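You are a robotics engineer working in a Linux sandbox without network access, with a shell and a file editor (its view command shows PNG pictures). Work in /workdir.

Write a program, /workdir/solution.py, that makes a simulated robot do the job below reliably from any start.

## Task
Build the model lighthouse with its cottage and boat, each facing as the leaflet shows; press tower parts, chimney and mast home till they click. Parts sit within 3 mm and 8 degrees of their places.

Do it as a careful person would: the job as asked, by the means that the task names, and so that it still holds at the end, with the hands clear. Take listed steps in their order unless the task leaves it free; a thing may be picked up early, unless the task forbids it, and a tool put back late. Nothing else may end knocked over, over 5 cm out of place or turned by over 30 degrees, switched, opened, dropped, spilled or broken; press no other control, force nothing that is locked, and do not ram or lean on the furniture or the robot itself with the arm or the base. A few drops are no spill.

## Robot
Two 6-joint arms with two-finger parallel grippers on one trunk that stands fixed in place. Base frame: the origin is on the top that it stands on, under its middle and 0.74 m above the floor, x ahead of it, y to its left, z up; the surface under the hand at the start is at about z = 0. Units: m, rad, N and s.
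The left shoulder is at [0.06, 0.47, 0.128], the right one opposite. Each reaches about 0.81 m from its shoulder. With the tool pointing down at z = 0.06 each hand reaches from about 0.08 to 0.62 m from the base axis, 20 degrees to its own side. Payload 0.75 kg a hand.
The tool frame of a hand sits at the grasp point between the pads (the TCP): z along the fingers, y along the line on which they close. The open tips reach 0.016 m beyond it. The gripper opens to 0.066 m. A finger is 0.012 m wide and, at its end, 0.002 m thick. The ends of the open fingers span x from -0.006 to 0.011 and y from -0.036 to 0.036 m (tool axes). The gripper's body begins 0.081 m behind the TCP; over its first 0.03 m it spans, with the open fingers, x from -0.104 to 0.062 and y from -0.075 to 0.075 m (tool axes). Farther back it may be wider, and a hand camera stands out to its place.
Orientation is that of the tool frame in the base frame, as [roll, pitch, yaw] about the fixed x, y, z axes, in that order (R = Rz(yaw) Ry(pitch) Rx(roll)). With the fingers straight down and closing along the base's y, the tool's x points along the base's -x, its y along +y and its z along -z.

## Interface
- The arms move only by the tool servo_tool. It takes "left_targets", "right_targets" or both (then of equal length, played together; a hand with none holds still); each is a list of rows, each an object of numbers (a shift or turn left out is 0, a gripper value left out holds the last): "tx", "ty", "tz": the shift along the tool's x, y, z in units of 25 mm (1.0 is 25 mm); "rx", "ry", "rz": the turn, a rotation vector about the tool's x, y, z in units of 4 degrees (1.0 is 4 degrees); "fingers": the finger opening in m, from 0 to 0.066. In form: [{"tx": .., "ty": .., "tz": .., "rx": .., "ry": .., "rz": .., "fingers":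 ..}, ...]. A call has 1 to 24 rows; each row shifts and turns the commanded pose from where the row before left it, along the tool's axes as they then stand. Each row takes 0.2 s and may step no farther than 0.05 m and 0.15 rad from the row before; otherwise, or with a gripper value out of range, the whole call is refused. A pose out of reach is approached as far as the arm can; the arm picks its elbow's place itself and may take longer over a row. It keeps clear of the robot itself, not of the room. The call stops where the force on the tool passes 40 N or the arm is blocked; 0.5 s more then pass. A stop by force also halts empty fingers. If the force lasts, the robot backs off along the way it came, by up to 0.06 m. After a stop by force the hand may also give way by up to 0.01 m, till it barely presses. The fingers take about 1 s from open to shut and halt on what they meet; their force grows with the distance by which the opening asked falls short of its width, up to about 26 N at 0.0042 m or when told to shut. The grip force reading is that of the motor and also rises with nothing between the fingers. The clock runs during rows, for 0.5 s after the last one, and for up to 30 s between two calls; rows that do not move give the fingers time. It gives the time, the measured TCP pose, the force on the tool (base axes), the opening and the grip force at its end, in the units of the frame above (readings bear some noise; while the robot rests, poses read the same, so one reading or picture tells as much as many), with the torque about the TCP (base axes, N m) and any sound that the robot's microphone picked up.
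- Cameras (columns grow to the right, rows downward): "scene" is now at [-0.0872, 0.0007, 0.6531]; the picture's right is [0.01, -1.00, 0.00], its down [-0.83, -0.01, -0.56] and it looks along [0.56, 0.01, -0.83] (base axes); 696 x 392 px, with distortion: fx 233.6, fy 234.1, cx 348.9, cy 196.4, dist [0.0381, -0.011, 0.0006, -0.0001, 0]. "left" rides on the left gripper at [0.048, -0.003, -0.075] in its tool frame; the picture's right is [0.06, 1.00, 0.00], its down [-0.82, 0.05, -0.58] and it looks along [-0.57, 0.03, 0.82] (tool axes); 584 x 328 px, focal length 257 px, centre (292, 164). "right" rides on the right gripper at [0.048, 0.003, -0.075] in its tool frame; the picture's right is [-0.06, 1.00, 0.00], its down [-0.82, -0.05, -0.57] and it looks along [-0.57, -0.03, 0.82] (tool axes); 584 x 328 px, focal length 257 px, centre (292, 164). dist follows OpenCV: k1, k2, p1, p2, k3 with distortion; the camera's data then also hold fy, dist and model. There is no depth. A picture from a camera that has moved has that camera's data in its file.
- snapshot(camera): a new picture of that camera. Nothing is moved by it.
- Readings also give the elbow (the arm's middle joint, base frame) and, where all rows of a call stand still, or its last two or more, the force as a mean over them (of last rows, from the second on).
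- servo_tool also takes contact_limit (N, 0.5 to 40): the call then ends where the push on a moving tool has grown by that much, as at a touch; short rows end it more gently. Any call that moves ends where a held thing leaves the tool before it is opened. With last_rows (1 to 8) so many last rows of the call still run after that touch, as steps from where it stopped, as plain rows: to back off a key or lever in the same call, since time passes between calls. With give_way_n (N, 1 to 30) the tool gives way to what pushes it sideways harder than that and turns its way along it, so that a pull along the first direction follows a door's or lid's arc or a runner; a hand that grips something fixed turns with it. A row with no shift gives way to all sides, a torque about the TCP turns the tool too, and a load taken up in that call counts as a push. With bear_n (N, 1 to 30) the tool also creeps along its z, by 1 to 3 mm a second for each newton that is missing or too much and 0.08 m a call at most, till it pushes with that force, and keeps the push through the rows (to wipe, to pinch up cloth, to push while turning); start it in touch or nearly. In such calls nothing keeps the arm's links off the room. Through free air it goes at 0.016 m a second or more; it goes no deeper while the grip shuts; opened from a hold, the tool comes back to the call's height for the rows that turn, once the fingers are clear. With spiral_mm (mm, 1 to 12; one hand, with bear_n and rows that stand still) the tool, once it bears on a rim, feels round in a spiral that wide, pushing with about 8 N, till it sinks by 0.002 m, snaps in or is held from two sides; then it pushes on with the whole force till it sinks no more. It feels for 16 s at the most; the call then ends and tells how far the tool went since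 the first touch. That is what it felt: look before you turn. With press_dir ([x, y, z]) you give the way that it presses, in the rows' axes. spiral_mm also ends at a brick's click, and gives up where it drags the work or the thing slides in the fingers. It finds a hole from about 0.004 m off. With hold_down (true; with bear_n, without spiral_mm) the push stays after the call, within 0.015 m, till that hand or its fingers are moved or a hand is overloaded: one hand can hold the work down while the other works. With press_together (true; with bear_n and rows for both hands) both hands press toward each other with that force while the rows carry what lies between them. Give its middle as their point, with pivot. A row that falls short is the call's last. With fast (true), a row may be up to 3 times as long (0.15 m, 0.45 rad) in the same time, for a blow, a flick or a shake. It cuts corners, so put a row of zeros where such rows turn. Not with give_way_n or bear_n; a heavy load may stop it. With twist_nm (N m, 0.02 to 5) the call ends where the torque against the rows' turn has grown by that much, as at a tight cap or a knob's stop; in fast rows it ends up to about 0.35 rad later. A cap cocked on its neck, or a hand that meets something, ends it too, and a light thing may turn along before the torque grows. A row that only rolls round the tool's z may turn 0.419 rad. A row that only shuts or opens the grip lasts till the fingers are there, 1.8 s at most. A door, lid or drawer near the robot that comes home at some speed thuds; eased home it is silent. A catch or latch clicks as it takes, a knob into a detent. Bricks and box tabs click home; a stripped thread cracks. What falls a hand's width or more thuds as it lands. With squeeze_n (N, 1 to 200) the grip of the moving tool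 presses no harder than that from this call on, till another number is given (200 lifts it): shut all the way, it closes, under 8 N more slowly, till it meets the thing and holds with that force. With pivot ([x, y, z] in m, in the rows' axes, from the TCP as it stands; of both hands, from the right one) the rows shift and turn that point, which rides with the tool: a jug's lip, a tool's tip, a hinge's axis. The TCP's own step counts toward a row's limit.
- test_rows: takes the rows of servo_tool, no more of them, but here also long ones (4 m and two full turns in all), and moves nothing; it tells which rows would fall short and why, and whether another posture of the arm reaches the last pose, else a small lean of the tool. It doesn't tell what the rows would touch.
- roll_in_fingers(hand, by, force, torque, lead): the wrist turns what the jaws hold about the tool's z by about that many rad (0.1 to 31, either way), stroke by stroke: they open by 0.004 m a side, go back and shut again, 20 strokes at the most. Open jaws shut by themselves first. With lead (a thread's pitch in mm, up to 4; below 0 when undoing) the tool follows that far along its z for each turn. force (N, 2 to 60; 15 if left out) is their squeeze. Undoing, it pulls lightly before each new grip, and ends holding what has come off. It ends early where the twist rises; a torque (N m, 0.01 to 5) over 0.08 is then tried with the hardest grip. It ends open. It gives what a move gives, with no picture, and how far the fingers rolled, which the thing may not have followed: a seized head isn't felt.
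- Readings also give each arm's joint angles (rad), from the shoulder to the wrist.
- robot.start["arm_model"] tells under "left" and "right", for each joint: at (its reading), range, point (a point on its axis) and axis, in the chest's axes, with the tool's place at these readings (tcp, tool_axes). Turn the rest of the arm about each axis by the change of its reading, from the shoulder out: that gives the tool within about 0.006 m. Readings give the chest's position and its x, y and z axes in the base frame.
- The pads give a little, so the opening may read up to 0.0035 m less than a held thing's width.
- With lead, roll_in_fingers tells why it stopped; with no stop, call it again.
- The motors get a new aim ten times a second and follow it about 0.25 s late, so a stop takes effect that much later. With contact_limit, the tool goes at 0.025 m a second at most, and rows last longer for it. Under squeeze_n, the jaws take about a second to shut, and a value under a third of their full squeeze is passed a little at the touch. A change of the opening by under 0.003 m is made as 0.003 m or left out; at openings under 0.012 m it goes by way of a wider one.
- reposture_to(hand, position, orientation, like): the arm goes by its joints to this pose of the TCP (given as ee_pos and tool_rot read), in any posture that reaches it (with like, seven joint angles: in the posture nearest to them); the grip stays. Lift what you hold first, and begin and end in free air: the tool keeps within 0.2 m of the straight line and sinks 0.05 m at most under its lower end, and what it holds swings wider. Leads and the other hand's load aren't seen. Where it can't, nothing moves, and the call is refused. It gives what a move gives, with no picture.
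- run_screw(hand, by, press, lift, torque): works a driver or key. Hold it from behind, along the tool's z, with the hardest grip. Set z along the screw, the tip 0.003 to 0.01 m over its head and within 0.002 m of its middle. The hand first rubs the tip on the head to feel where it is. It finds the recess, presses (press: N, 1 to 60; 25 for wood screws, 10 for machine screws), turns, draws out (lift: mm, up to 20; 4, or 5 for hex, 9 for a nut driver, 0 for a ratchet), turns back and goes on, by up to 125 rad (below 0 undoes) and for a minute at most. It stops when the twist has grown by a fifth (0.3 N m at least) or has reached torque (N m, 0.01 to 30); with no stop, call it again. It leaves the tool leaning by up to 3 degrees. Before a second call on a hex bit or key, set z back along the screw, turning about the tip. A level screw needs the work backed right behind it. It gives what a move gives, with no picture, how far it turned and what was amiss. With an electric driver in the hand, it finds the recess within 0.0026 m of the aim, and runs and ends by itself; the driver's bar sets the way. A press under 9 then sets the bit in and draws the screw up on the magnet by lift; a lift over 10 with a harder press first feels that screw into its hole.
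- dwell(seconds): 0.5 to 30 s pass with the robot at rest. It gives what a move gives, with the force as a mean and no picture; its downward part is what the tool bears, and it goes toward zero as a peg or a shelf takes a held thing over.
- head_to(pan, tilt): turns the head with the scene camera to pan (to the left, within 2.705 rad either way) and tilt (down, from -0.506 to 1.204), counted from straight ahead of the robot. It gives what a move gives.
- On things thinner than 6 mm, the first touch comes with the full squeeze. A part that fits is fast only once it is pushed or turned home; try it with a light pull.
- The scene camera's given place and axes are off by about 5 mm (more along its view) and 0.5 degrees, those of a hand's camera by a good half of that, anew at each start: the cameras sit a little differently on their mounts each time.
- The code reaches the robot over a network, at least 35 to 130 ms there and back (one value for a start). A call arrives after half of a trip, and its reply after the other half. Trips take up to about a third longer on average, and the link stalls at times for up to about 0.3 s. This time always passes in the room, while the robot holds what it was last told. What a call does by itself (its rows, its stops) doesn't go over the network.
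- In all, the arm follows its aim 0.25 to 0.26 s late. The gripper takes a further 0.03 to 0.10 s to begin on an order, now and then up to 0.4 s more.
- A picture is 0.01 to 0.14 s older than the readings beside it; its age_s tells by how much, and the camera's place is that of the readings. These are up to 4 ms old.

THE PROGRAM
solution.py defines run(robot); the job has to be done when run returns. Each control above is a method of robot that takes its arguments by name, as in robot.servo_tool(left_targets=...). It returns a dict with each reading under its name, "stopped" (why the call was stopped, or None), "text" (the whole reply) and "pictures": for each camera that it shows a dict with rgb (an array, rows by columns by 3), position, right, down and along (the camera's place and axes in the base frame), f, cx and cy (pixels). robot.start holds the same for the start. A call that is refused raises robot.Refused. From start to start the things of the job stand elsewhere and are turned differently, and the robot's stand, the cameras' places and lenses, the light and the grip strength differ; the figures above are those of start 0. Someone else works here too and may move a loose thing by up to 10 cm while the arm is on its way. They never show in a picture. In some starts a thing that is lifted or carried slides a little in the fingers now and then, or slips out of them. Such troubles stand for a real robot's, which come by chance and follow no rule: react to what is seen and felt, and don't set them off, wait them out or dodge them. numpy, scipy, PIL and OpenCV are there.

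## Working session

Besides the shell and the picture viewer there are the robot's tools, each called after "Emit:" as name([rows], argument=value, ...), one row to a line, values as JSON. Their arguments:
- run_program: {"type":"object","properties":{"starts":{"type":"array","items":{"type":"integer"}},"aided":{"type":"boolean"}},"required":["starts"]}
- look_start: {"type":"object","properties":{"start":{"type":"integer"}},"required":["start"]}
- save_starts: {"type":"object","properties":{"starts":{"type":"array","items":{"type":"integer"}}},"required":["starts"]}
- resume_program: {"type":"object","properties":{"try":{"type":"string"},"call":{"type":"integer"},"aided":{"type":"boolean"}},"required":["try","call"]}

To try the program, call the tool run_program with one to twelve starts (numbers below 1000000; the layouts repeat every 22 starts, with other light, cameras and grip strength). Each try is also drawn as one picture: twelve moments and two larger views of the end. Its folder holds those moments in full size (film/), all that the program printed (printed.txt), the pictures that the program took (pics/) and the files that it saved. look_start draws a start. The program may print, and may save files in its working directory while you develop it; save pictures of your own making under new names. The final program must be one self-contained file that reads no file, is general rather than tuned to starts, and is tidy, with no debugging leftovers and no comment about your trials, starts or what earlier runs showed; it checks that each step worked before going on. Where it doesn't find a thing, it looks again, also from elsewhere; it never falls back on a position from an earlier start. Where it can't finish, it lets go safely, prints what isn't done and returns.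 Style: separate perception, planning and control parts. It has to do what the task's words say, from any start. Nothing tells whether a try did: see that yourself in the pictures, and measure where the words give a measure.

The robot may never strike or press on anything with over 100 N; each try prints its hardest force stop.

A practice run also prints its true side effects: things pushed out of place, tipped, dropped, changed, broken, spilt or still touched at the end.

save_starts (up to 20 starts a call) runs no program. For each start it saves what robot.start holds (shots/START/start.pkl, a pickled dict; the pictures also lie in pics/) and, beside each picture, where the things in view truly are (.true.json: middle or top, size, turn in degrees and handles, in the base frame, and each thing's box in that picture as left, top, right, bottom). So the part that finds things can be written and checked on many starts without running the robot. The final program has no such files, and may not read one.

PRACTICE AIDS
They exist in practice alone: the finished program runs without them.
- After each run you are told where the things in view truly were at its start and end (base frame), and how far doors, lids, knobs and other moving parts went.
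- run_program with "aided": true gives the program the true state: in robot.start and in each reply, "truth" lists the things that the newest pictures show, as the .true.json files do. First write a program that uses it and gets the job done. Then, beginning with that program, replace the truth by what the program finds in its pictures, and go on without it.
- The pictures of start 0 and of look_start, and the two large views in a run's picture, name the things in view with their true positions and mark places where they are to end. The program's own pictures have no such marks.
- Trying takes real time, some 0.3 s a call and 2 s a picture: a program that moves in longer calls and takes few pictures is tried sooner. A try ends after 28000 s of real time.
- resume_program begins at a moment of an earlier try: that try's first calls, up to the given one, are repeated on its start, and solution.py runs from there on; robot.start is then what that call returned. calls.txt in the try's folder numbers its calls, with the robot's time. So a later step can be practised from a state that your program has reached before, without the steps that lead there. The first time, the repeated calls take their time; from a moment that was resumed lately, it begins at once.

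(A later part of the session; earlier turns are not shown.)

```bash
cd /workdir && ls -la . dev runs src && cat dev/ex.py
```

```text
.:
total 48
drwxr-xr-x  8 agent agent 4096 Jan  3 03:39 .
drwxr-xr-x 22 root  root  4096 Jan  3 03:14 ..
drwxr-xr-x  3 agent agent 4096 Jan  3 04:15 dev
drwxr-xr-x  2 agent agent 4096 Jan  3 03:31 pics
drwxr-xr-x  7 agent agent 4096 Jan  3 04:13 runs
drwxr-xr-x 28 agent agent 4096 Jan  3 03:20 shots
-rw-r--r--  1 agent agent 1249 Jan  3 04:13 solution.py
drwxr-xr-x  2 agent agent 4096 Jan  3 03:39 src
drwxr-xr-x  3 agent agent 4096 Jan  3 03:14 start0
-rw-r--r--  1 agent agent  456 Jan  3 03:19 tab.py
-rw-r--r--  1 agent agent  747 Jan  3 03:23 up.py

dev:
total 112
drwxr-xr-x 3 agent agent  4096 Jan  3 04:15 .
drwxr-xr-x 8 agent agent  4096 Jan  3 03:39 ..
drwxr-xr-x 2 agent agent  4096 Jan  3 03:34 __pycache__
-rw-r--r-- 1 agent agent  3768 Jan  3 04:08 ba.py
-rw-r--r-- 1 agent agent 17336 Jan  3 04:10 cams.pkl
-rw-r--r-- 1 agent agent  4666 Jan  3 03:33 ex.py
-rw-r--r-- 1 agent agent  8626 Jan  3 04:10 objs.pkl
-rw-r--r-- 1 agent agent  4722 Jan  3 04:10 par.json
-rw-r--r-- 1 agent agent   852 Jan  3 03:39 rect.py
-rw-r--r-- 1 agent agent  9979 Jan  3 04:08 shapes.py
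-rw-r--r-- 1 agent agent   575 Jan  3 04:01 t1.py
-rw-r--r-- 1 agent agent   561 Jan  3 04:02 t2.py
-rw-r--r-- 1 agent agent  1790 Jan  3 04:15 t3.py
-rw-r--r-- 1 agent agent   516 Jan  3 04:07 t4.py
-rw-r--r-- 1 agent agent   803 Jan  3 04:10 t5.py
-rw-r--r-- 1 agent agent  8275 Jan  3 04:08 tk.py

runs:
total 28
drwxr-xr-x 7 agent agent 4096 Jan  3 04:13 .
drwxr-xr-x 8 agent agent 4096 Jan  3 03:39 ..
drwxr-xr-x 3 agent agent 4096 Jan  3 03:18 002_start1
drwxr-xr-x 4 agent agent 4096 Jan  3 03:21 004_start0
drwxr-xr-x 4 agent agent 4096 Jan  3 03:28 005_start0
drwxr-xr-x 4 agent agent 4096 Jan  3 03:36 006_start0
drwxr-xr-x 4 agent agent 4096 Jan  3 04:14 007_start0

src:
total 8
drwxr-xr-x 2 agent agent 4096 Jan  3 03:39 .
drwxr-xr-x 8 agent agent 4096 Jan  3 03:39 ..
"""exploration helpers"""
import numpy as np, os, sys, time, pickle
from scipy.spatial.transform import Rotation as Rot
np.set_printoptions(suppress=True, precision=4, linewidth=160)
def rx(a): c,s=np.cos(a),np.sin(a); return np.array([[1,0,0],[0,c,-s],[0,s,c]])
def ry(a): c,s=np.cos(a),np.sin(a); return np.array([[c,0,s],[0,1,0],[-s,0,c]])
def rz(a): c,s=np.cos(a),np.sin(a); return np.array([[c,-s,0],[s,c,0],[0,0,1]])
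D=np.radians
L1=np.hypot(.05955,.3); OFF=np.arctan2(.05955,.3); L2=.3; L3=.1997
SH={'left':np.array([.06,.47,.128]),'right':np.array([.06,-.47,.128])}
SG={'left':-1,'right':1}
LO=np.array([-3.054,-1.815,.035,-3.054,-1.8326,-3.054]); HI=np.array([3.054,1.2217,3.1067,3.054,2.199,3.054])
def fk(h,q,full=False):
    s=SG[h]; R=rz(s*q[0])@ry(q[1]); e=SH[h]+R@np.array([.05955,0,.3]); R=R@ry(q[2]); w=e+R[:,2]*L2
    R=R@rz(s*q[3])@ry(q[4])@rz(s*q[5]); p=w+R[:,2]*L3
    return (p,R,e,w) if full else (p,R)
def ik(h,p,R):
    s=SG[h]; w=p-R[:,2]*L3-SH[h]; a=np.arctan2(w[1],w[0]); r=np.hypot(w[0],w[1]); d=np.linalg.norm(w)
    c=(d*d-L1*L1-L2*L2)/(2*L1*L2)
    if c>1: return None
    b=np.arccos(c); q1=np.arctan2(r,w[2])-np.arctan2(L2*np.sin(b),L1+L2*np.cos(b))-OFF; q2=b+OFF
    M=(rz(a)@ry(q1+q2)).T@R
    return np.array([s*a,q1,q2,s*np.arctan2(M[1,2],M[0,2]),np.arccos(np.clip(M[2,2],-1,1)),s*np.arctan2(M[2,1],-M[2,0])])
def pose(r,h): return np.array(r[h+'_ee_pos']), Rot.from_euler('xyz', r[h+'_tool_rot']).as_matrix()
def joints(r,h): return np.delete(np.array(r[h+'_joint angles']),2)
def tool(yaw,lean=0.,roll=0.):
    """lean>0: fingers point outward along heading yaw"""
    return rz(D(yaw))@ry(-D(lean))@np.diag([-1.,1,-1])@rz(D(roll))
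def look(h,target,yaw,lean,dist,roll=0.):
    R=tool(yaw,lean,roll); cam=np.array([.048,0,-.075]); al=np.array([-.57,0,.82])
    al=np.array([-.35,0,.937])
    return np.array(target)-R@(cam+al*dist),R
LOG=[]
def save(): pickle.dump(LOG,open('log.pkl','wb'))
class Arm:
    def __init__(s,robot,h):
        s.robot,s.h=robot,h; s.p,s.R=pose(robot.start,h); s.last=robot.start; s.quiet=False
    def row(s,p,R):
        t=s.R.T@(p-s.p)/.025; w=np.degrees(Rot.from_matrix(s.R.T@R).as_rotvec())/4; s.p,s.R=p,R
        return {k:float(v) for k,v in zip(('tx','ty','tz','rx','ry','rz'),np.r_[t,w])}
    def send(s,rows,**kw):
        for i in range(0,len(rows),24):
            r=s.robot.servo_tool(**{s.h+'_targets':rows[i:i+24]},**kw); s.last=r
            LOG.append(dict(kind='move',hand=s.h,cmd=(s.p,s.R),r=r))
            if r['stopped']: break
        q,Q=pose(r,s.h)
        if not s.quiet or r['stopped']:
            print(s.h[0],np.round(s.p,3),'err',np.round((q-s.p)*1000,1),np.round(np.degrees(Rot.from_matrix(Q@s.R.T).as_rotvec()),1),r['stopped'] or '',np.round(joints(r,s.h),2),r[s.h+'_contact_force'],r[s.h+'_opening'])
        return r
    def line(s,p,R=None,step=.03,turn=.12,hold=0,**kw):
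        p=np.array(p,float); R=s.R if R is None else R
        p0,R0=s.p,s.R; rv=Rot.from_matrix(R0.T@R).as_rotvec()
        n=int(max(1,np.ceil(np.linalg.norm(p-p0)/step),np.ceil(np.linalg.norm(rv)/turn)))
        return s.send([s.row(p0+(p-p0)*(i+1)/n,R0@Rot.from_rotvec(rv*(i+1)/n).as_matrix()) for i in range(n)]+[{}]*hold,**kw)
    def go(s,p,R,lift=0.0):
        q0=ik(s.h,s.p,s.R); q1=ik(s.h,np.array(p,float),R)
        if q1 is None or (q1<LO).any() or (q1>HI).any(): print('unreachable',s.h,p,q1); return None
        n=1
        while True:
            P=[fk(s.h,q0+(q1-q0)*i/n) for i in range(n+1)]
            if all(np.linalg.norm(a[0]-b[0])<.035 and Rot.from_matrix(a[1].T@b[1]).magnitude()<.14 for a,b in zip(P,P[1:])): break
            n+=1
        return s.send([s.row(*x) for x in P[1:]])
    def grip(s,w,**kw): return s.send([{'fingers':float(w)},{}],**kw)
    def snap(s,tag='',cam=None):
        r=s.robot.snapshot(camera=cam or s.h); LOG.append(dict(kind='snap',hand=s.h,cam=cam or s.h,tag=tag,r=r,last=s.last)); return r
def leaf_clear(h,q,top=((0.21,-0.33,.266),(0.18,0.11,.266)),bot=((0.29,-0.325,0),(0.26,0.115,0))):
    p,R,e,w=fk(h,q,True); t=np.linspace(0,1,12)[:,None]
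    pts=np.vstack([SH[h]+(e-SH[h])*t,e+(w-e)*t,w+(p-w)*t,p+R@np.array([-.09,0,-.11]),p+R@np.array([0,.06,-.1]),p+R@np.array([0,-.06,-.1])])
    a=np.array(top[0])+(np.array(top[1])-top[0])*np.linspace(0,1,30)[:,None]; b=np.array(bot[0])+(np.array(bot[1])-bot[0])*np.linspace(0,1,30)[:,None]
    S=np.vstack([a+(b-a)*u for u in np.linspace(0,1,15)])
    return np.linalg.norm(pts[:,None]-S[None],axis=2).min()
def lowest(p,R): return min((p+R@np.array(v))[2] for v in [(-.104,.02,-.11),(-.104,-.02,-.11),(.062,0,-.08),(0,.075,-.09),(0,-.075,-.09),(0,.036,.016),(0,-.036,.016),(0,0,-.17)])
```

```bash
cd /workdir && cat dev/tk.py && cat dev/shapes.py && cat dev/par.json
```

```text
"""first toolkit: meshes, ray casting, edge samples"""
import numpy as np, cv2, pickle, json
from scipy.spatial.transform import Rotation as Rot
np.set_printoptions(suppress=True, precision=3, linewidth=170)
def frame(p=(0,0,0),R=None):
    T=np.eye(4); T[:3,3]=p
    if R is not None: T[:3,:3]=R
    return T
def Rz(deg): return Rot.from_euler('z',deg,degrees=True).as_matrix()
def inv(T): return frame(-T[:3,:3].T@T[:3,3],T[:3,:3].T)
def apply(T,X): return X@T[:3,:3].T+T[:3,3]
def nudge(T,d):
    "shift by d[:3], turn by d[3:] about own origin, world axes"
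    return frame(T[:3,3]+d[:3],Rot.from_rotvec(d[3:]).as_matrix()@T[:3,:3])
def diff(A,B): return np.r_[A[:3,3]-B[:3,3],Rot.from_matrix(A[:3,:3]@B[:3,:3].T).as_rotvec()]
def unit(v): return v/np.maximum(np.linalg.norm(v,axis=-1,keepdims=True),1e-12)
MATS=['none','white','wood','red','black','glass','yellow','brass','slate','teal','brown','clay','navy','sea','rock','stone','tray','finger','table','card']
def loft(rings,mats):
    rings=[np.asarray(r,float) for r in rings]; n=len(rings[0])
    if isinstance(mats,str): mats=[mats]*(len(rings)-1)
    V=np.vstack(rings); F=[];M=[]
    for k,m in enumerate(mats):
        for i in range(n):
            a,b=k*n+i,k*n+(i+1)%n; F+=[(a,b,b+n),(a,b+n,a+n)]; M+=[MATS.index(m)]*2
    return V,np.array(F),np.array(M)
def lathe(prof,mats,at=(0,0),n=32):
    a=np.arange(n)*2*np.pi/n
    return loft([np.c_[at[0]+r*np.cos(a),at[1]+r*np.sin(a),np.full(n,z)] for r,z in prof],mats)
def lift(o,z): return np.c_[np.asarray(o,float),np.full(len(o),z)]
def solid(rings,mat,top=None):
    rings=[np.asarray(r,float) for r in rings]
    cap=lambda r: np.tile(r.mean(0),(len(r),1))
    return loft([cap(rings[0])]+rings+[cap(rings[-1])],[mat]*len(rings)+[top or mat])
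def rect(w,d,at=(0,0)): return np.array([(-w,-d),(w,-d),(w,d),(-w,d)])/2+at
def box(w,d,z0,z1,mat,at=(0,0),ch=0,cz=None):
    cz=ch if cz is None else cz
    r=[lift(rect(w,d,at),z0),lift(rect(w,d,at),z1-cz)]
    if ch: r.append(lift(rect(w-2*ch,d-2*ch,at),z1))
    return solid(r,mat)
def decal(pts,mat):
    pts=np.asarray(pts,float); return loft([pts,np.tile(pts.mean(0),(len(pts),1))],mat)
class Mesh:
    def __init__(s,pieces):
        V=[];F=[];M=[];o=0;s.keep=[]
        for v,f,m in pieces:
            _,first,idx=np.unique(np.round(v,6),axis=0,return_index=True,return_inverse=True)
            V.append(v);F.append(first[idx.ravel()][f]+o);M.append(m);o+=len(v)
        s.V=np.vstack(V)/1000;F=np.vstack(F);M=np.concatenate(M)
        N=np.cross(s.V[F[:,1]]-s.V[F[:,0]],s.V[F[:,2]]-s.V[F[:,0]]); ok=np.linalg.norm(N,axis=1)>1e-12
        s.F,s.M,s.N=F[ok],M[ok],unit(N[ok]); adj={}
        for t,f in enumerate(s.F):
            for a,b in((f[0],f[1]),(f[1],f[2]),(f[2],f[0])): adj.setdefault((min(a,b),max(a,b)),[]).append(t)
        E=np.array(list(adj)); A=np.array([(t[0],t[-1]) for t in adj.values()])
        c=(s.N[A[:,0]]*s.N[A[:,1]]).sum(1)
        sharp=(c<.55)|(s.M[A[:,0]]!=s.M[A[:,1]])|(A[:,0]==A[:,1]); k=sharp|(c<.9999)
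        s.E,s.A,s.sharp=E[k],A[k],sharp[k]
def verts(pieces): return np.vstack([p[0] for p in pieces])/1000
class View:
    def __init__(s,pic):
        rgb=np.asarray(pic['rgb']); s.f=pic['f']; s.c=np.array([pic['cx'],pic['cy']],float)-.5
        if 'dist' in pic:
            K=np.array([[s.f,0,s.c[0]],[0,pic['fy'],s.c[1]],[0,0,1]]); K2=K.copy(); K2[1,1]=s.f
            rgb=cv2.undistort(rgb,K,np.array(pic['dist'],float),None,K2)
        s.rgb=rgb; s.img=cv2.GaussianBlur(rgb.astype('f4'),(0,0),.6); s.h,s.w=rgb.shape[:2]
        s.T=frame(pic['position'],Rot.from_matrix(np.c_[pic['right'],pic['down'],pic['along']]).as_matrix()); s.T0=s.T.copy()
        s.free=np.zeros((s.h,s.w),bool); s.free[3:-3,3:-3]=True
    def proj(s,X): return X[...,:2]/np.maximum(X[...,2:],1e-4)*s.f+s.c
    def pix(s,X): return s.proj(apply(inv(s.T),np.asarray(X,float)))
    def rays(s,u): return np.c_[(u-s.c)/s.f,np.ones(len(u))]
    def isfree(s,u):
        i=np.clip(np.round(u),-1,[s.w,s.h]).astype(int); return s.free[np.clip(i[...,1],0,s.h-1),np.clip(i[...,0],0,s.w-1)]
    def at(s,u): u=u.astype('f4'); return cv2.remap(s.img,u[...,0],u[...,1],cv2.INTER_LINEAR,borderMode=cv2.BORDER_REPLICATE)
def cast(view,bodies,u):
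    d=view.rays(u); z=np.full(len(u),np.inf); who=np.full(len(u),-1); mat=np.zeros(len(u),int); W=inv(view.T)
    for k,(mesh,T) in enumerate(bodies):
        V=apply(W@T,mesh.V)
        if V[:,2].max()<.005: continue
        sel=np.arange(len(u))
        if V[:,2].min()>.005:
            p=view.proj(V); sel=np.flatnonzero(((u>=p.min(0))&(u<=p.max(0))).all(1))
            if not len(sel): continue
        a,b,c=V[mesh.F[:,0]],V[mesh.F[:,1]],V[mesh.F[:,2]]; ab=np.cross(a,b); det=(ab*c).sum(1); fr=np.flatnonzero(det<0)
        if not len(fr): continue
        e0,e1,e2=d[sel]@ab[fr].T,d[sel]@np.cross(b[fr],c[fr]).T,d[sel]@np.cross(c[fr],a[fr]).T
        t=np.where((e0<0)&(e1<=0)&(e2<=0),det[fr]/np.minimum(e0+e1+e2,-1e-20),np.inf); j=t.argmin(1); t=t[np.arange(len(sel)),j]
        near=t<z[sel]; i=sel[near]; z[i]=t[near]; who[i]=k; mat[i]=mesh.M[fr[j[near]]]
    return z,who,mat
def outline(view,bodies,k,gap=3.,most=400,mask=True):
    mesh,T=bodies[k]; C=inv(view.T)@T; V=apply(C,mesh.V)
    front=((mesh.N@C[:3,:3].T)*V[mesh.F[:,0]]).sum(1)<0; f0,f1=front[mesh.A].T
    e=np.flatnonzero(((f0!=f1)|(mesh.sharp&f0))&(V[mesh.E][:,:,2].max(1)>.02))
    if not len(e): return None
    a,b=V[mesh.E[e,0]],V[mesh.E[e,1]]
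    ln=np.linalg.norm(np.cross(unit(a),unit(b)),axis=1)*view.f; cum=np.r_[0,np.cumsum(ln)]; gap=max(gap,cum[-1]/most/2)
    s=np.arange(gap/2,cum[-1],gap); i=np.searchsorted(cum,s)-1; t=(s-cum[i])/ln[i]
    X=a[i]+(b[i]-a[i])*t[:,None]; u=view.proj(X); tg=unit(view.proj(X+unit(b-a)[i]*1e-4)-u); n=np.c_[-tg[:,1],tg[:,0]]
    ok=(X[:,2]>.02)&(view.isfree(u) if mask else True); X,u,n,i,t=X[ok],u[ok],n[ok],i[ok],t[ok]; N=len(u)
    if not N: return None
    z,who,mat=cast(view,bodies,np.vstack([u,u-n*1.2,u+n*1.2])); z,who,mat=z.reshape(3,N),who.reshape(3,N),mat.reshape(3,N)
    step=np.abs(np.minimum(z[1],9)-np.minimum(z[2],9))>.006
    ok=(z[0]>X[:,2]-.0008)&((who[1]==k)|(who[2]==k))&((mat[1]!=mat[2])|step|(f0&f1)[e[i]])
    flip=(who[1]!=k)|((who[2]==k)&(np.abs(z[2]-X[:,2])<np.abs(z[1]-X[:,2])))
    n=np.where(flip[:,None],-n,n); mi=np.where(flip,mat[2],mat[1]); mo=np.where(flip,mat[1],mat[2])
    if not ok.any(): return None
    return dict(k=k,e=mesh.E[e[i]][ok],t=t[ok],X=apply(inv(C),X[ok]),n=n[ok],u=u[ok],mi=mi[ok],mo=mo[ok])
def search(view,u,n,R):
    s=np.arange(-R-1,R+1.01,.5); tg=np.c_[n[:,1],-n[:,0]]; P=u[:,None]+n[:,None]*s[:,None]
    I=(view.at(P)+view.at(P+tg[:,None])+view.at(P-tg[:,None]))/3
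    D=I[:,2:]-I[:,:-2]; m=unit(I[:,1:-1]+12); l=(D*m).sum(2); g=np.sqrt(.5*l*l+4*np.maximum((D*D).sum(2)-l*l,0)); rel=g/(I[:,1:-1].mean(2)+30); s=s[1:-1]
    peak=(g[:,1:-1]>=g[:,:-2])&(g[:,1:-1]>g[:,2:])&view.isfree(P[:,2:-2])
    sc=np.where(peak,np.tanh(rel[:,1:-1]/.25)*np.exp(-.5*(s[1:-1]/(R*.7))**2),0); j=sc.argmax(1)+1; r=np.arange(len(u))
    a,b,c=g[r,j-1],g[r,j],g[r,j+1]; off=s[j]+.25*(a-c)/np.minimum(a-2*b+c,-1e-6)
    w=np.where(sc.max(1)>0,np.clip((rel[r,j]-.03)/.12,0,1),0)
    return np.where(w>0,off,0),w
def jac(view,Xw,n):
    "d(n.u)/dXw"
    Xc=apply(inv(view.T),Xw); g=np.c_[n,-(n*Xc[:,:2]).sum(1)/Xc[:,2]]*(view.f/Xc[:,2:]); return g@view.T[:3,:3].T
def draw(view,bodies,ks=None,s=3,crop=None,rot=True,R=None):
    im=cv2.resize(view.rgb[...,::-1],None,fx=s,fy=s,interpolation=cv2.INTER_CUBIC)
    for k in (range(len(bodies)) if ks is None else ks):
        o=outline(view,bodies,k,gap=2.5)
        if o is None: continue
        for p in (o['u']+.5)*s-.5: cv2.circle(im,(int(round(p[0]*4)),int(round(p[1]*4))),3,(0,255,0),-1,cv2.LINE_AA,2)
    if crop is not None:
        x0,y0,w,h=crop; x0=int(np.clip(x0,0,view.w-w)); y0=int(np.clip(y0,0,view.h-h)); im=im[int(y0*s):int(y0*s)+int(h*s),int(x0*s):int(x0*s)+int(w*s)]
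    return im[::-1,::-1] if rot else im
def sheet(ims,c,name='/workdir/pics/a.png'):
    H=max(i.shape[0] for i in ims);W=max(i.shape[1] for i in ims)
    ims=[np.pad(i,((0,H-i.shape[0]),(0,W-i.shape[1]),(0,0))) for i in ims]
    while len(ims)%c: ims.append(ims[0]*0)
    cv2.imwrite(name,np.vstack([np.hstack(ims[i:i+c]) for i in range(0,len(ims),c)]))
from tk import *
def inset(o,d):
    e=unit(np.roll(o,-1,0)-o); n=np.c_[-e[:,1],e[:,0]]; m=n+np.roll(n,1,0); return o+d*m/(m*n).sum(1,keepdims=True)
def island(p):
    A=np.array([(p[f'ax{i}'],p[f'ay{i}']) for i in range(12)])
    c=np.tile((-45.,25.),(12,1)); o=rect(240,150); e=p['round']
    P=[solid([lift(inset(o,e),0),lift(o,e),lift(o,p['sea']-e),lift(inset(o,e),p['sea'])],'sea'),loft([lift(A,p['sea']),lift(A,p['rock']-p['rcz']),lift(inset(A,p['rc']),p['rock']),lift(c,p['rock'])],'rock'),
       box(p['fw'],p['fw'],p['rock'],40,'wood',(p['fx'],p['fy']),p['pc'],p['pcz']),box(p['cw'],p['cd'],p['rock'],p['rock']+p['ch'],'wood',(p['cx'],p['cy']),p['pc'],p['pcz']),
       box(p['bw'],p['bd'],p['sea'],p['sea']+p['bh'],'wood',(p['bx'],p['by']),p['pc'],p['pcz'])]
    for i in range(3): P.append(box(p['sw'],p['sd'],p['sea'],p['sea']+p[f'sh{i}'],'stone',(p['sx'],p['sy']-i*p['sd'])))
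    return P
A=[(-101.5,60.7),(-112,34),(-107,-11),(-91,-31.5),(-49.5,-33.7),(-22.3,-13),(-22,-6.7),(31,-7.5),(66,5),(75,35.5),(58.6,62.7),(-27.5,62)]
P0={}
P0['model island']=dict(sea=12,rock=30,fw=23,fx=-68,fy=13,cw=35,cd=19,ch=7,cx=23.7,cy=31,bw=25,bd=11,bh=7,bx=62,by=-43,sw=22,sd=7,sx=-66,sy=-38,sh0=13.5,sh1=9,sh2=4.5,
  **{f'ax{i}':a[0] for i,a in enumerate(A)},**{f'ay{i}':a[1] for i,a in enumerate(A)},round=1.2,rc=2,rcz=2,pc=1.2,pcz=1.5)
def peg(r,z0,z1,at=(0,0),c=1.2,cz=2.,n=32): return lathe([(0,z0),(r,z0),(r,z1-cz),(r-c,z1),(0,z1)],'wood',at,n)
def ring(mat,H):
    def f(p):
        P=[lathe([(0,0),(p['r0'],0),(p['r1'],p['h']),(0,p['h'])],mat,n=40),peg(p['rp'],p['h'],H,c=p['c'])]
        if 'dw' in p:
            r=lambda z:p['r0']+(p['r1']-p['r0'])*z/p['h']+.2
            P.append(decal([(x,-r(z),z) for x,z in[(-p['dw'],p['d0']),(p['dw'],p['d0']),(p['dw'],p['d1']),(0,p['d2']),(-p['dw'],p['d1'])]],'navy'))
        return P
    return f
B={'model island':island}
for n,m,r,H,rp in[('tower foot','white',28.5,48,12.5),('wide red tower ring','red',26.3,44,11.5),('wide white tower ring','white',24,44,10.5),('narrow red tower ring','red',21.5,44,9),('narrow white tower ring','white',19,44,7.5)]:
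    B[n]=ring(m,H); P0[n]=dict(r0=r,r1=r-2.3,h=H-10,rp=rp,c=1.2)
P0['tower foot'].update(dw=6,d0=.5,d1=18,d2=22)
B['tower gallery']=lambda p:[lathe([(0,0),(p['r0'],0),(p['r1'],p['h0']),(27,p['h1']),(27,p['h2']),(p['ri'],p['h2']),(p['ri'],p['deck']),(0,p['deck'])],'black',n=40),
    lathe([(p['rp'],p['deck']),(p['rp'],p['top']-1.5),(p['rp']-1,p['top']),(p['rh'],p['top']),(p['rh'],p['deck']),(0,p['deck'])],['wood']*3+['black']*2)]
P0['tower gallery']=dict(r0=17,r1=17.1,h0=9,h1=9.1,h2=21,ri=24.5,deck=13,rp=11.5,top=22,rh=3.5)
B['lantern glass']=lambda p:[lathe([(p['ri'],0),(p['r'],0),(p['r'],38),(p['ri'],38),(p['ri'],0)],'glass',n=40)]
P0['lantern glass']=dict(r=15.5,ri=12)
B['lantern dome']=lambda p:[lathe([(0,0),(p['rp'],0),(p['rp'],p['h0']),(p['r0'],p['h0']),(19,p['h1']),(p['r2'],16),(p['r3'],21),(p['r4'],26),(p['rn'],p['h5']),(p['rn'],p['h6']),(p['rb'],p['h7']),(p['rt'],40),(0,40)],['red']*9+['brass']*3)]
P0['lantern dome']=dict(rp=11.5,h0=7,r0=18.5,h1=10,r2=16.5,r3=12.5,r4=6,rn=2,h5=28.5,h6=32,rb=3.3,h7=34,rt=1.8)
B['model beacon']=lambda p:[lathe([(0,0),(3,0),(3,p['h0']),(7.4,p['h0']),(p['r1'],p['h1']),(p['r2'],23.5),(p['r3'],26),(0,26)],'yellow',n=24)]
P0['model beacon']=dict(h0=7,r1=7.4,h1=19,r2=5.8,r3=3)
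B['holder']=lambda p:[lathe([(0,0),(p['r'],0),(p['r'],p['h']),(0,p['h'])],'wood',n=24)]
P0['holder']=dict(r=8.5,h=10)
def wall(x0,x1,z0,z1,y,turn=0,mat='navy'): return decal(np.array([(x0,y,z0),(x1,y,z0),(x1,y,z1),(x0,y,z1)])@Rz(turn).T,mat)
B['model cottage']=lambda p:[box(p['w'],p['d'],0,p['h'],'white'),box(p['pw'],p['pd'],p['h'],35,'wood',(0,0),1.5,2),wall(-p['dw'],p['dw'],.3,p['dh'],-p['d']/2-.1),
    wall(p['w0'],p['w1'],p['z0'],p['z1'],-p['d']/2-.1),wall(-p['w1'],-p['w0'],p['z0'],p['z1'],-p['d']/2-.1)]
P0['model cottage']=dict(w=52,d=33.5,h=28,pw=33,pd=15,dw=5,dh=19,w0=12.5,w1=21,z0=11,z1=20)
def roof(p):
    g=lambda x:[(x,-p['d']/2,0),(x,p['d']/2,0),(x,p['d']/2,p['e']),(x,0,p['r']),(x,-p['d']/2,p['e'])]
    s=p['s']/2; zb=p['r']-(p['r']-p['e'])*s/(p['d']/2); o=np.array([(-s,-s),(s,-s),(s,0),(s,s),(-s,s),(-s,0)])+(p['x'],0)
    return [solid([g(-p['w']/2),g(p['w']/2)],'slate'),solid([np.c_[o,[zb,zb,p['r'],zb,zb,p['r']]],lift(o,p['h'])],'white'),peg(p['rp'],p['h'],38,(p['x'],0),.8,2,16)]
B['cottage roof']=roof; P0['cottage roof']=dict(w=56,d=40,e=10,r=23,s=14,x=17,h=30,rp=2.8)
def boat(p):
    h=[(-36,p['y0']),(p['x1'],14),(p['x2'],p['y2']),(p['x3'],p['y3'])]; o=np.array([(x,-y) for x,y in h]+[(36,0)]+h[::-1])
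    return [loft([lift(o*0,0),lift(o*[p['kx'],p['ky']],0),lift(o,p['h']),lift(o*[p['dx'],p['dy']]+[p['ox'],0],p['h']+.01),lift(o*0,p['h']+.01)],['teal']*3+['wood']),
      box(p['pw'],p['pd'],p['h'],p['h']+p['ph'],'wood',(p['px'],0),1,1.5),peg(p['rp'],p['h'],27,(p['mx'],0),.8,2,16)]
B['model fishing boat']=boat; P0['model fishing boat']=dict(y0=11,x1=-22,x2=11,y2=14,x3=26,y3=9,kx=.99,ky=.99,h=19,dx=.93,dy=.86,ox=-.5,pw=10,pd=10,ph=6,px=-21,rp=2.7,mx=14)
B['wheelhouse']=lambda p:[box(p['w'],p['w'],0,p['h'],'yellow'),box(p['r'],p['r'],p['h'],20,'white')]+[wall(-p['ww'],p['ww'],p['z0'],p['z1'],-p['w']/2-.1,t) for t in(0,90,180,270)]
P0['wheelhouse']=dict(w=18,h=18,r=20,ww=5.5,z0=9.5,z1=15)
B['model chimney']=lambda p:[lathe([(p['ri'],8),(p['ri'],0),(p['r0'],0),(p['r1'],16),(p['rj'],16),(p['rj'],8)],['black','clay','clay','clay','black'],n=24)]
P0['model chimney']=dict(ri=3.4,r0=6.5,r1=6.5,rj=3.4)
B['model mast']=lambda p:[lathe([(0,0),(6,0),(p['r1'],p['h']),(p['r2'],p['h']),(p['r3'],p['h2']),(p['r4'],p['h3']),(p['r5'],64),(0,64)],['brown']*4+['red']*3,n=20)]
P0['model mast']=dict(r1=5.9,h=16,r2=2.5,r3=1.7,h2=58,r4=3.1,h3=60.5,r5=1.5)
def rrect(w,d,r):
    a=np.radians(np.arange(0,91,22.5)); return np.vstack([np.c_[r*np.cos(a+k*np.pi/2),r*np.sin(a+k*np.pi/2)]+np.array(s)*[w/2-r,d/2-r] for k,s in enumerate([(1,1),(-1,1),(-1,-1),(1,-1)])])
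B['tray']=lambda p:[loft([lift(rrect(p['w']-p['k'],p['d']-p['k'],p['r']),0),lift(rrect(p['w'],p['d'],p['r']),p['h0']),lift(rrect(p['w']-3,p['d']-3,p['r']-1.5),13),lift(rrect(p['w']-9,p['d']-9,p['r']-4),13),lift(rrect(p['w']-16,p['d']-16,p['r']-6),4),lift(rrect(0,0,0),4)],'tray')]
P0['tray']=dict(w=270,d=320,k=3,r=14,h0=10)
import os
PAR=json.load(open('/workdir/dev/par.json')) if os.path.exists('/workdir/dev/par.json') else {}
PAR={n:{k:PAR.get(n,{}).get(k,x) for k,x in P0[n].items()} for n in P0}
def true_pose(t):
    c=np.array(t['centre']); n=t['name']
    if t['tilt']>45:
        R=Rz(t['yaw'])@Rot.from_euler('x',90,degrees=True).as_matrix(); return frame(c-R[:,2]*t['size'][2]/2,R)
    return frame([c[0],c[1],t['foot_top_z'][0]],Rz(t['yaw']))
def load(run):
    out=[];T={}
    for l in pickle.load(open(f'/workdir/runs/{run}/log.pkl','rb')):
        for t in l['r'].get('truth',[]): T[t['name']]=t
        if l['kind']=='snap':
            v=View(l['r']['pictures'][l['cam']]); v.tag=l['tag']; v.cam=l['cam']; v.last=l['last']; v.truth=dict(T); v.run=run; out.append(v)
    return out
def tool_of(v):
    return frame(v.last[v.cam+'_ee_pos'],Rot.from_euler('xyz',v.last[v.cam+'_tool_rot']).as_matrix())
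def mask_fingers(v,grow=9):
    C=inv(v.T0)@tool_of(v); y0=v.last[v.cam+'_opening']/2; m=np.zeros((v.h,v.w),'u1')
    for s in(-1,1):
        P=np.array([(-.0115,y0+.002,-.06),(-.002,y0,.016),(.007,y0+.001,.016),(.021,y0+.019,-.04),(.0215,y0+.1,-.04),(-.0115,y0+.1,-.06)])*[1,s,1]
        cv2.fillPoly(m,[v.proj(apply(C,P)).round().astype('i4')],1)
    v.free&=cv2.dilate(m,cv2.getStructuringElement(cv2.MORPH_ELLIPSE,(2*grow+1,)*2))==0
def names_bodies(v,M,skip=()):
    N=[];Bd=[]
    for n,t in v.truth.items():
        k='tray' if 'tray' in n else n
        if k in M and n not in skip:
            N.append(n);Bd.append((M[k],true_pose(t)))
            if n=='model beacon': N.append('holder'); Bd.append((M['holder'],frame([*t['centre'][:2],.004])))
    return N,Bd
def fit_cam(v,Bd,ks,ranges=(8,6,4,3,2)):
    for R in ranges:
        O=[o for o in (outline(v,Bd,k,most=200) for k in ks) if o]
        if not O: return 0
        X=np.vstack([apply(Bd[o['k']][1],o['X']) for o in O]); n=np.vstack([o['n'] for o in O]); u=v.pix(X); off,w=search(v,u,n,R); tgt=(u*n).sum(1)+off
        for it in range(5):
            r=tgt-(v.pix(X)*n).sum(1); g=jac(v,X,n); J=-np.c_[g,np.cross(X-v.T[:3,3],g)]; W=w/(1+(r/(R*.25))**2)
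            P=np.diag([1/.003**2]*3+[1/.02**2]*3); d=np.linalg.solve(J.T@(J*W[:,None])+P,J.T@(W*r)+P@diff(v.T0,v.T)); v.T=nudge(v.T,d)
    return (w*(np.abs(r)<1)).mean()
def coarse(v,Bd,ks,span=24):
    O=[o for o in (outline(v,Bd,k,most=80) for k in ks) if o]
    u=np.vstack([o['u'] for o in O]); n=np.vstack([o['n'] for o in O])
    I=cv2.GaussianBlur(v.img,(0,0),1.2); gx,gy=cv2.Sobel(I,-1,1,0)/8,cv2.Sobel(I,-1,0,1)/8; den=I.mean(2)+30
    res=[]; c=u.mean(0); sh=np.stack(np.meshgrid(np.arange(-span,span+1,2),np.arange(-span,span+1,2)),-1).reshape(-1,2)
    for a in np.radians([-4,-2,0,2,4]):
        for sc in(.92,.96,1,1.04,1.08):
            uu=(u-c)@(sc*np.array([[np.cos(a),np.sin(a)],[-np.sin(a),np.cos(a)]]))+c; p=np.round(uu[None]+sh[:,None]).astype(int); x=np.clip(p[...,0],0,v.w-1); y=np.clip(p[...,1],0,v.h-1)
            g=np.linalg.norm(gx[y,x]*n[:,:1]+gy[y,x]*n[:,1:],axis=2)/den[y,x]; s=(np.tanh(g/.08)*v.free[y,x]).mean(1); j=s.argmax(); res.append((s[j],uu+sh[j]))
    res.sort(key=lambda r:-r[0]); X=np.vstack([apply(Bd[o['k']][1],o['X']) for o in O]); T0=v.T.copy(); best=(-1,None)
    for s,uu in res[:3]:
        v.T=T0
        for it in range(4):
            J=[];r=[]
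            for ax in np.eye(2):
                g=jac(v,X,np.tile(ax,(len(X),1))); J.append(-np.c_[g,np.cross(X-v.T[:3,3],g)]); r.append((uu-v.pix(X))@ax)
            J=np.vstack(J);r=np.concatenate(r); P=np.diag([1/.002**2]*3+[1/.01**2]*3); v.T=nudge(v.T,np.linalg.solve(J.T@J+P,J.T@r+P@diff(v.T0,v.T)))
        q=fit_cam(v,Bd,ks,(6,4,3,2))
        if q>best[0]: best=(q,v.T)
    v.T=best[1]; return best[0]
{"model island": {"sea": 17.00794243703006, "rock": 29.432404960048625, "fw": 21.9169820834174, "fx": -66.17910242748128, "fy": 18.041010909650584, "cw": 36.00469883224285, "cd": 18.06693747529849, "ch": 8.46527439219463, "cx": 25.822590450779863, "cy": 34.122384660805686, "bw": 26.737722748554614, "bd": 11.151940742337791, "bh": 6.186910780427585, "bx": 62.01529026400567, "by": -42.54176477969227, "sw": 22.96790425413884, "sd": 7.299430975902907, "sx": -65.97976461537917, "sy": -36.28198218396477, "sh0": 8.94141173448042, "sh1": 5.148839159140746, "sh2": 0.4585792958106588, "ax0": -99.81642223182067, "ax1": -113.74579855545008, "ax2": -111.80034071467384, "ax3": -95.81172270676129, "ax4": -49.091406147518185, "ax5": -22.22046480949235, "ax6": -21.296038545173484, "ax7": 29.68648043195953, "ax8": 69.56194212243592, "ax9": 79.64081142013957, "ax10": 61.552074742959796, "ax11": -33.92681585603087, "ay0": 65.58258391370681, "ay1": 39.89699769121835, "ay2": -5.165785434553467, "ay3": -30.21808485563199, "ay4": -33.44651902829085, "ay5": -12.160609258073753, "ay6": -4.348503322455602, "ay7": -5.942585120718571, "ay8": 6.090592367946503, "ay9": 40.060538995706004, "ay10": 68.20594102246469, "ay11": 66.47874247487115, "round": 4.007934022108916, "rc": 1.3165731548695434, "rcz": 1.7806642026872457, "pc": 1.2823178022033783, "pcz": 1.8623353800994842}, "tower foot": {"r0": 29.105010680394948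, "r1": 26.65717127030304, "h": 37.98744858712824, "rp": 13.433153284536635, "c": 1.073945891726898, "dw": 6.239532246609495, "d0": 2.263130642752067, "d1": 25.144467132216338, "d2": 25.41584480196349}, "wide red tower ring": {"r0": 26.16663315010555, "r1": 23.96672037049446, "h": 33.77636286022564, "rp": 12.178038412274342, "c": 1.11173486497553}, "wide white tower ring": {"r0": 24.090366130625068, "r1": 21.803052063580108, "h": 34.00514030944196, "rp": 10.274466477873524, "c": 0.7446886222909409}, "narrow red tower ring": {"r0": 21.027809448574995, "r1": 18.85368765205685, "h": 33.79399291190104, "rp": 9.252962416331481, "c": 1.2738949522348502}, "narrow white tower ring": {"r0": 19.115758121520546, "r1": 17.23584355848289, "h": 34.06389294788702, "rp": 7.433322973083519, "c": 0.7786018285646387}, "tower gallery": {"r0": 15.165089025509381, "r1": 17.1, "h0": 9.0, "h1": 8.88223461201133, "h2": 20.72149699746709, "ri": 23.766470272929674, "deck": 14.38724639618527, "rp": 12.026439889852147, "top": 22.928836829234996, "rh": 3.9715064683123815}, "lantern glass": {"r": 15.616626424898621, "ri": 11.86916157930641}, "lantern dome": {"rp": 10.017521686635092, "h0": 6.380557484655453, "r0": 18.456853037322563, "h1": 14.091364120601206, "r2": 18.081931427444957, "r3": 15.058777625282515, "r4": 10.558068653587677, "rn": 2.3962180341100443, "h5": 29.556575118020426, "h6": 35.13245178212646, "rb": 3.768731155919892, "h7": 35.51318042221352, "rt": 1.793475985437821}, "model beacon": {"h0": 7.481960197330433, "r1": 7.568935865160162, "h1": 18.905051130181086, "r2": 5.71096788831336, "r3": 2.393475472890398}, "holder": {"r": 9.56228824132378, "h": 11.980130377605688}, "model cottage": {"w": 52.023252355036334, "d": 34.08878224621544, "h": 27.33735646137359, "pw": 31.635658337457254, "pd":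 15.790572147228017, "dw": 4.40389591981963, "dh": 17.727720034775366, "w0": 12.083596077606703, "w1": 19.939276256847712, "z0": 10.437469314654546, "z1": 19.250169044558955}, "cottage roof": {"w": 55.80992185285311, "d": 40.015988301347676, "e": 8.470064144776229, "r": 22.739724982860626, "s": 14.157991446995577, "x": 17.045162985633137, "h": 28.5927996027751, "rp": 3.011228960355322}, "model fishing boat": {"y0": 11.030001430305774, "x1": -22.30471942564119, "x2": 9.803088257941324, "y2": 14.088880048701954, "x3": 26.069346778261785, "y3": 8.013436811052701, "kx": 0.9901448558805146, "ky": 0.9917006623619974, "h": 17.5491087618635, "dx": 0.9151391122229504, "dy": 0.8601546052519395, "ox": -0.27709500371896956, "pw": 10.067567452141176, "pd": 9.67627443076776, "ph": 7.251344737694464, "px": -18.96402952406459, "rp": 2.5994272663273685, "mx": 13.160942289811276}, "wheelhouse": {"w": 17.69074472568887, "h": 18.837251761735892, "r": 20.529060815744998, "ww": 5.304327416576596, "z0": 10.222096578542615, "z1": 14.842716346101804}, "model chimney": {"ri": 4.7803010854497625, "r0": 5.923148059270194, "r1": 6.301002860024472, "rj": 2.8908090757973044}, "model mast": {"r1": 6.047023386015288, "h": 16.008642882886416, "r2": 2.524656147146534, "r3": 1.826208694192503, "h2": 58.44665882937879, "r4": 3.230851253508287, "h3": 60.89284375078621, "r5": 1.923289990574258}, "tray": {"w": 271.95157084462284, "d": 321.13010078431563, "k": 8.64020589181082, "r": 14.047598863336797, "h0": 5.963461586997459}}
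```

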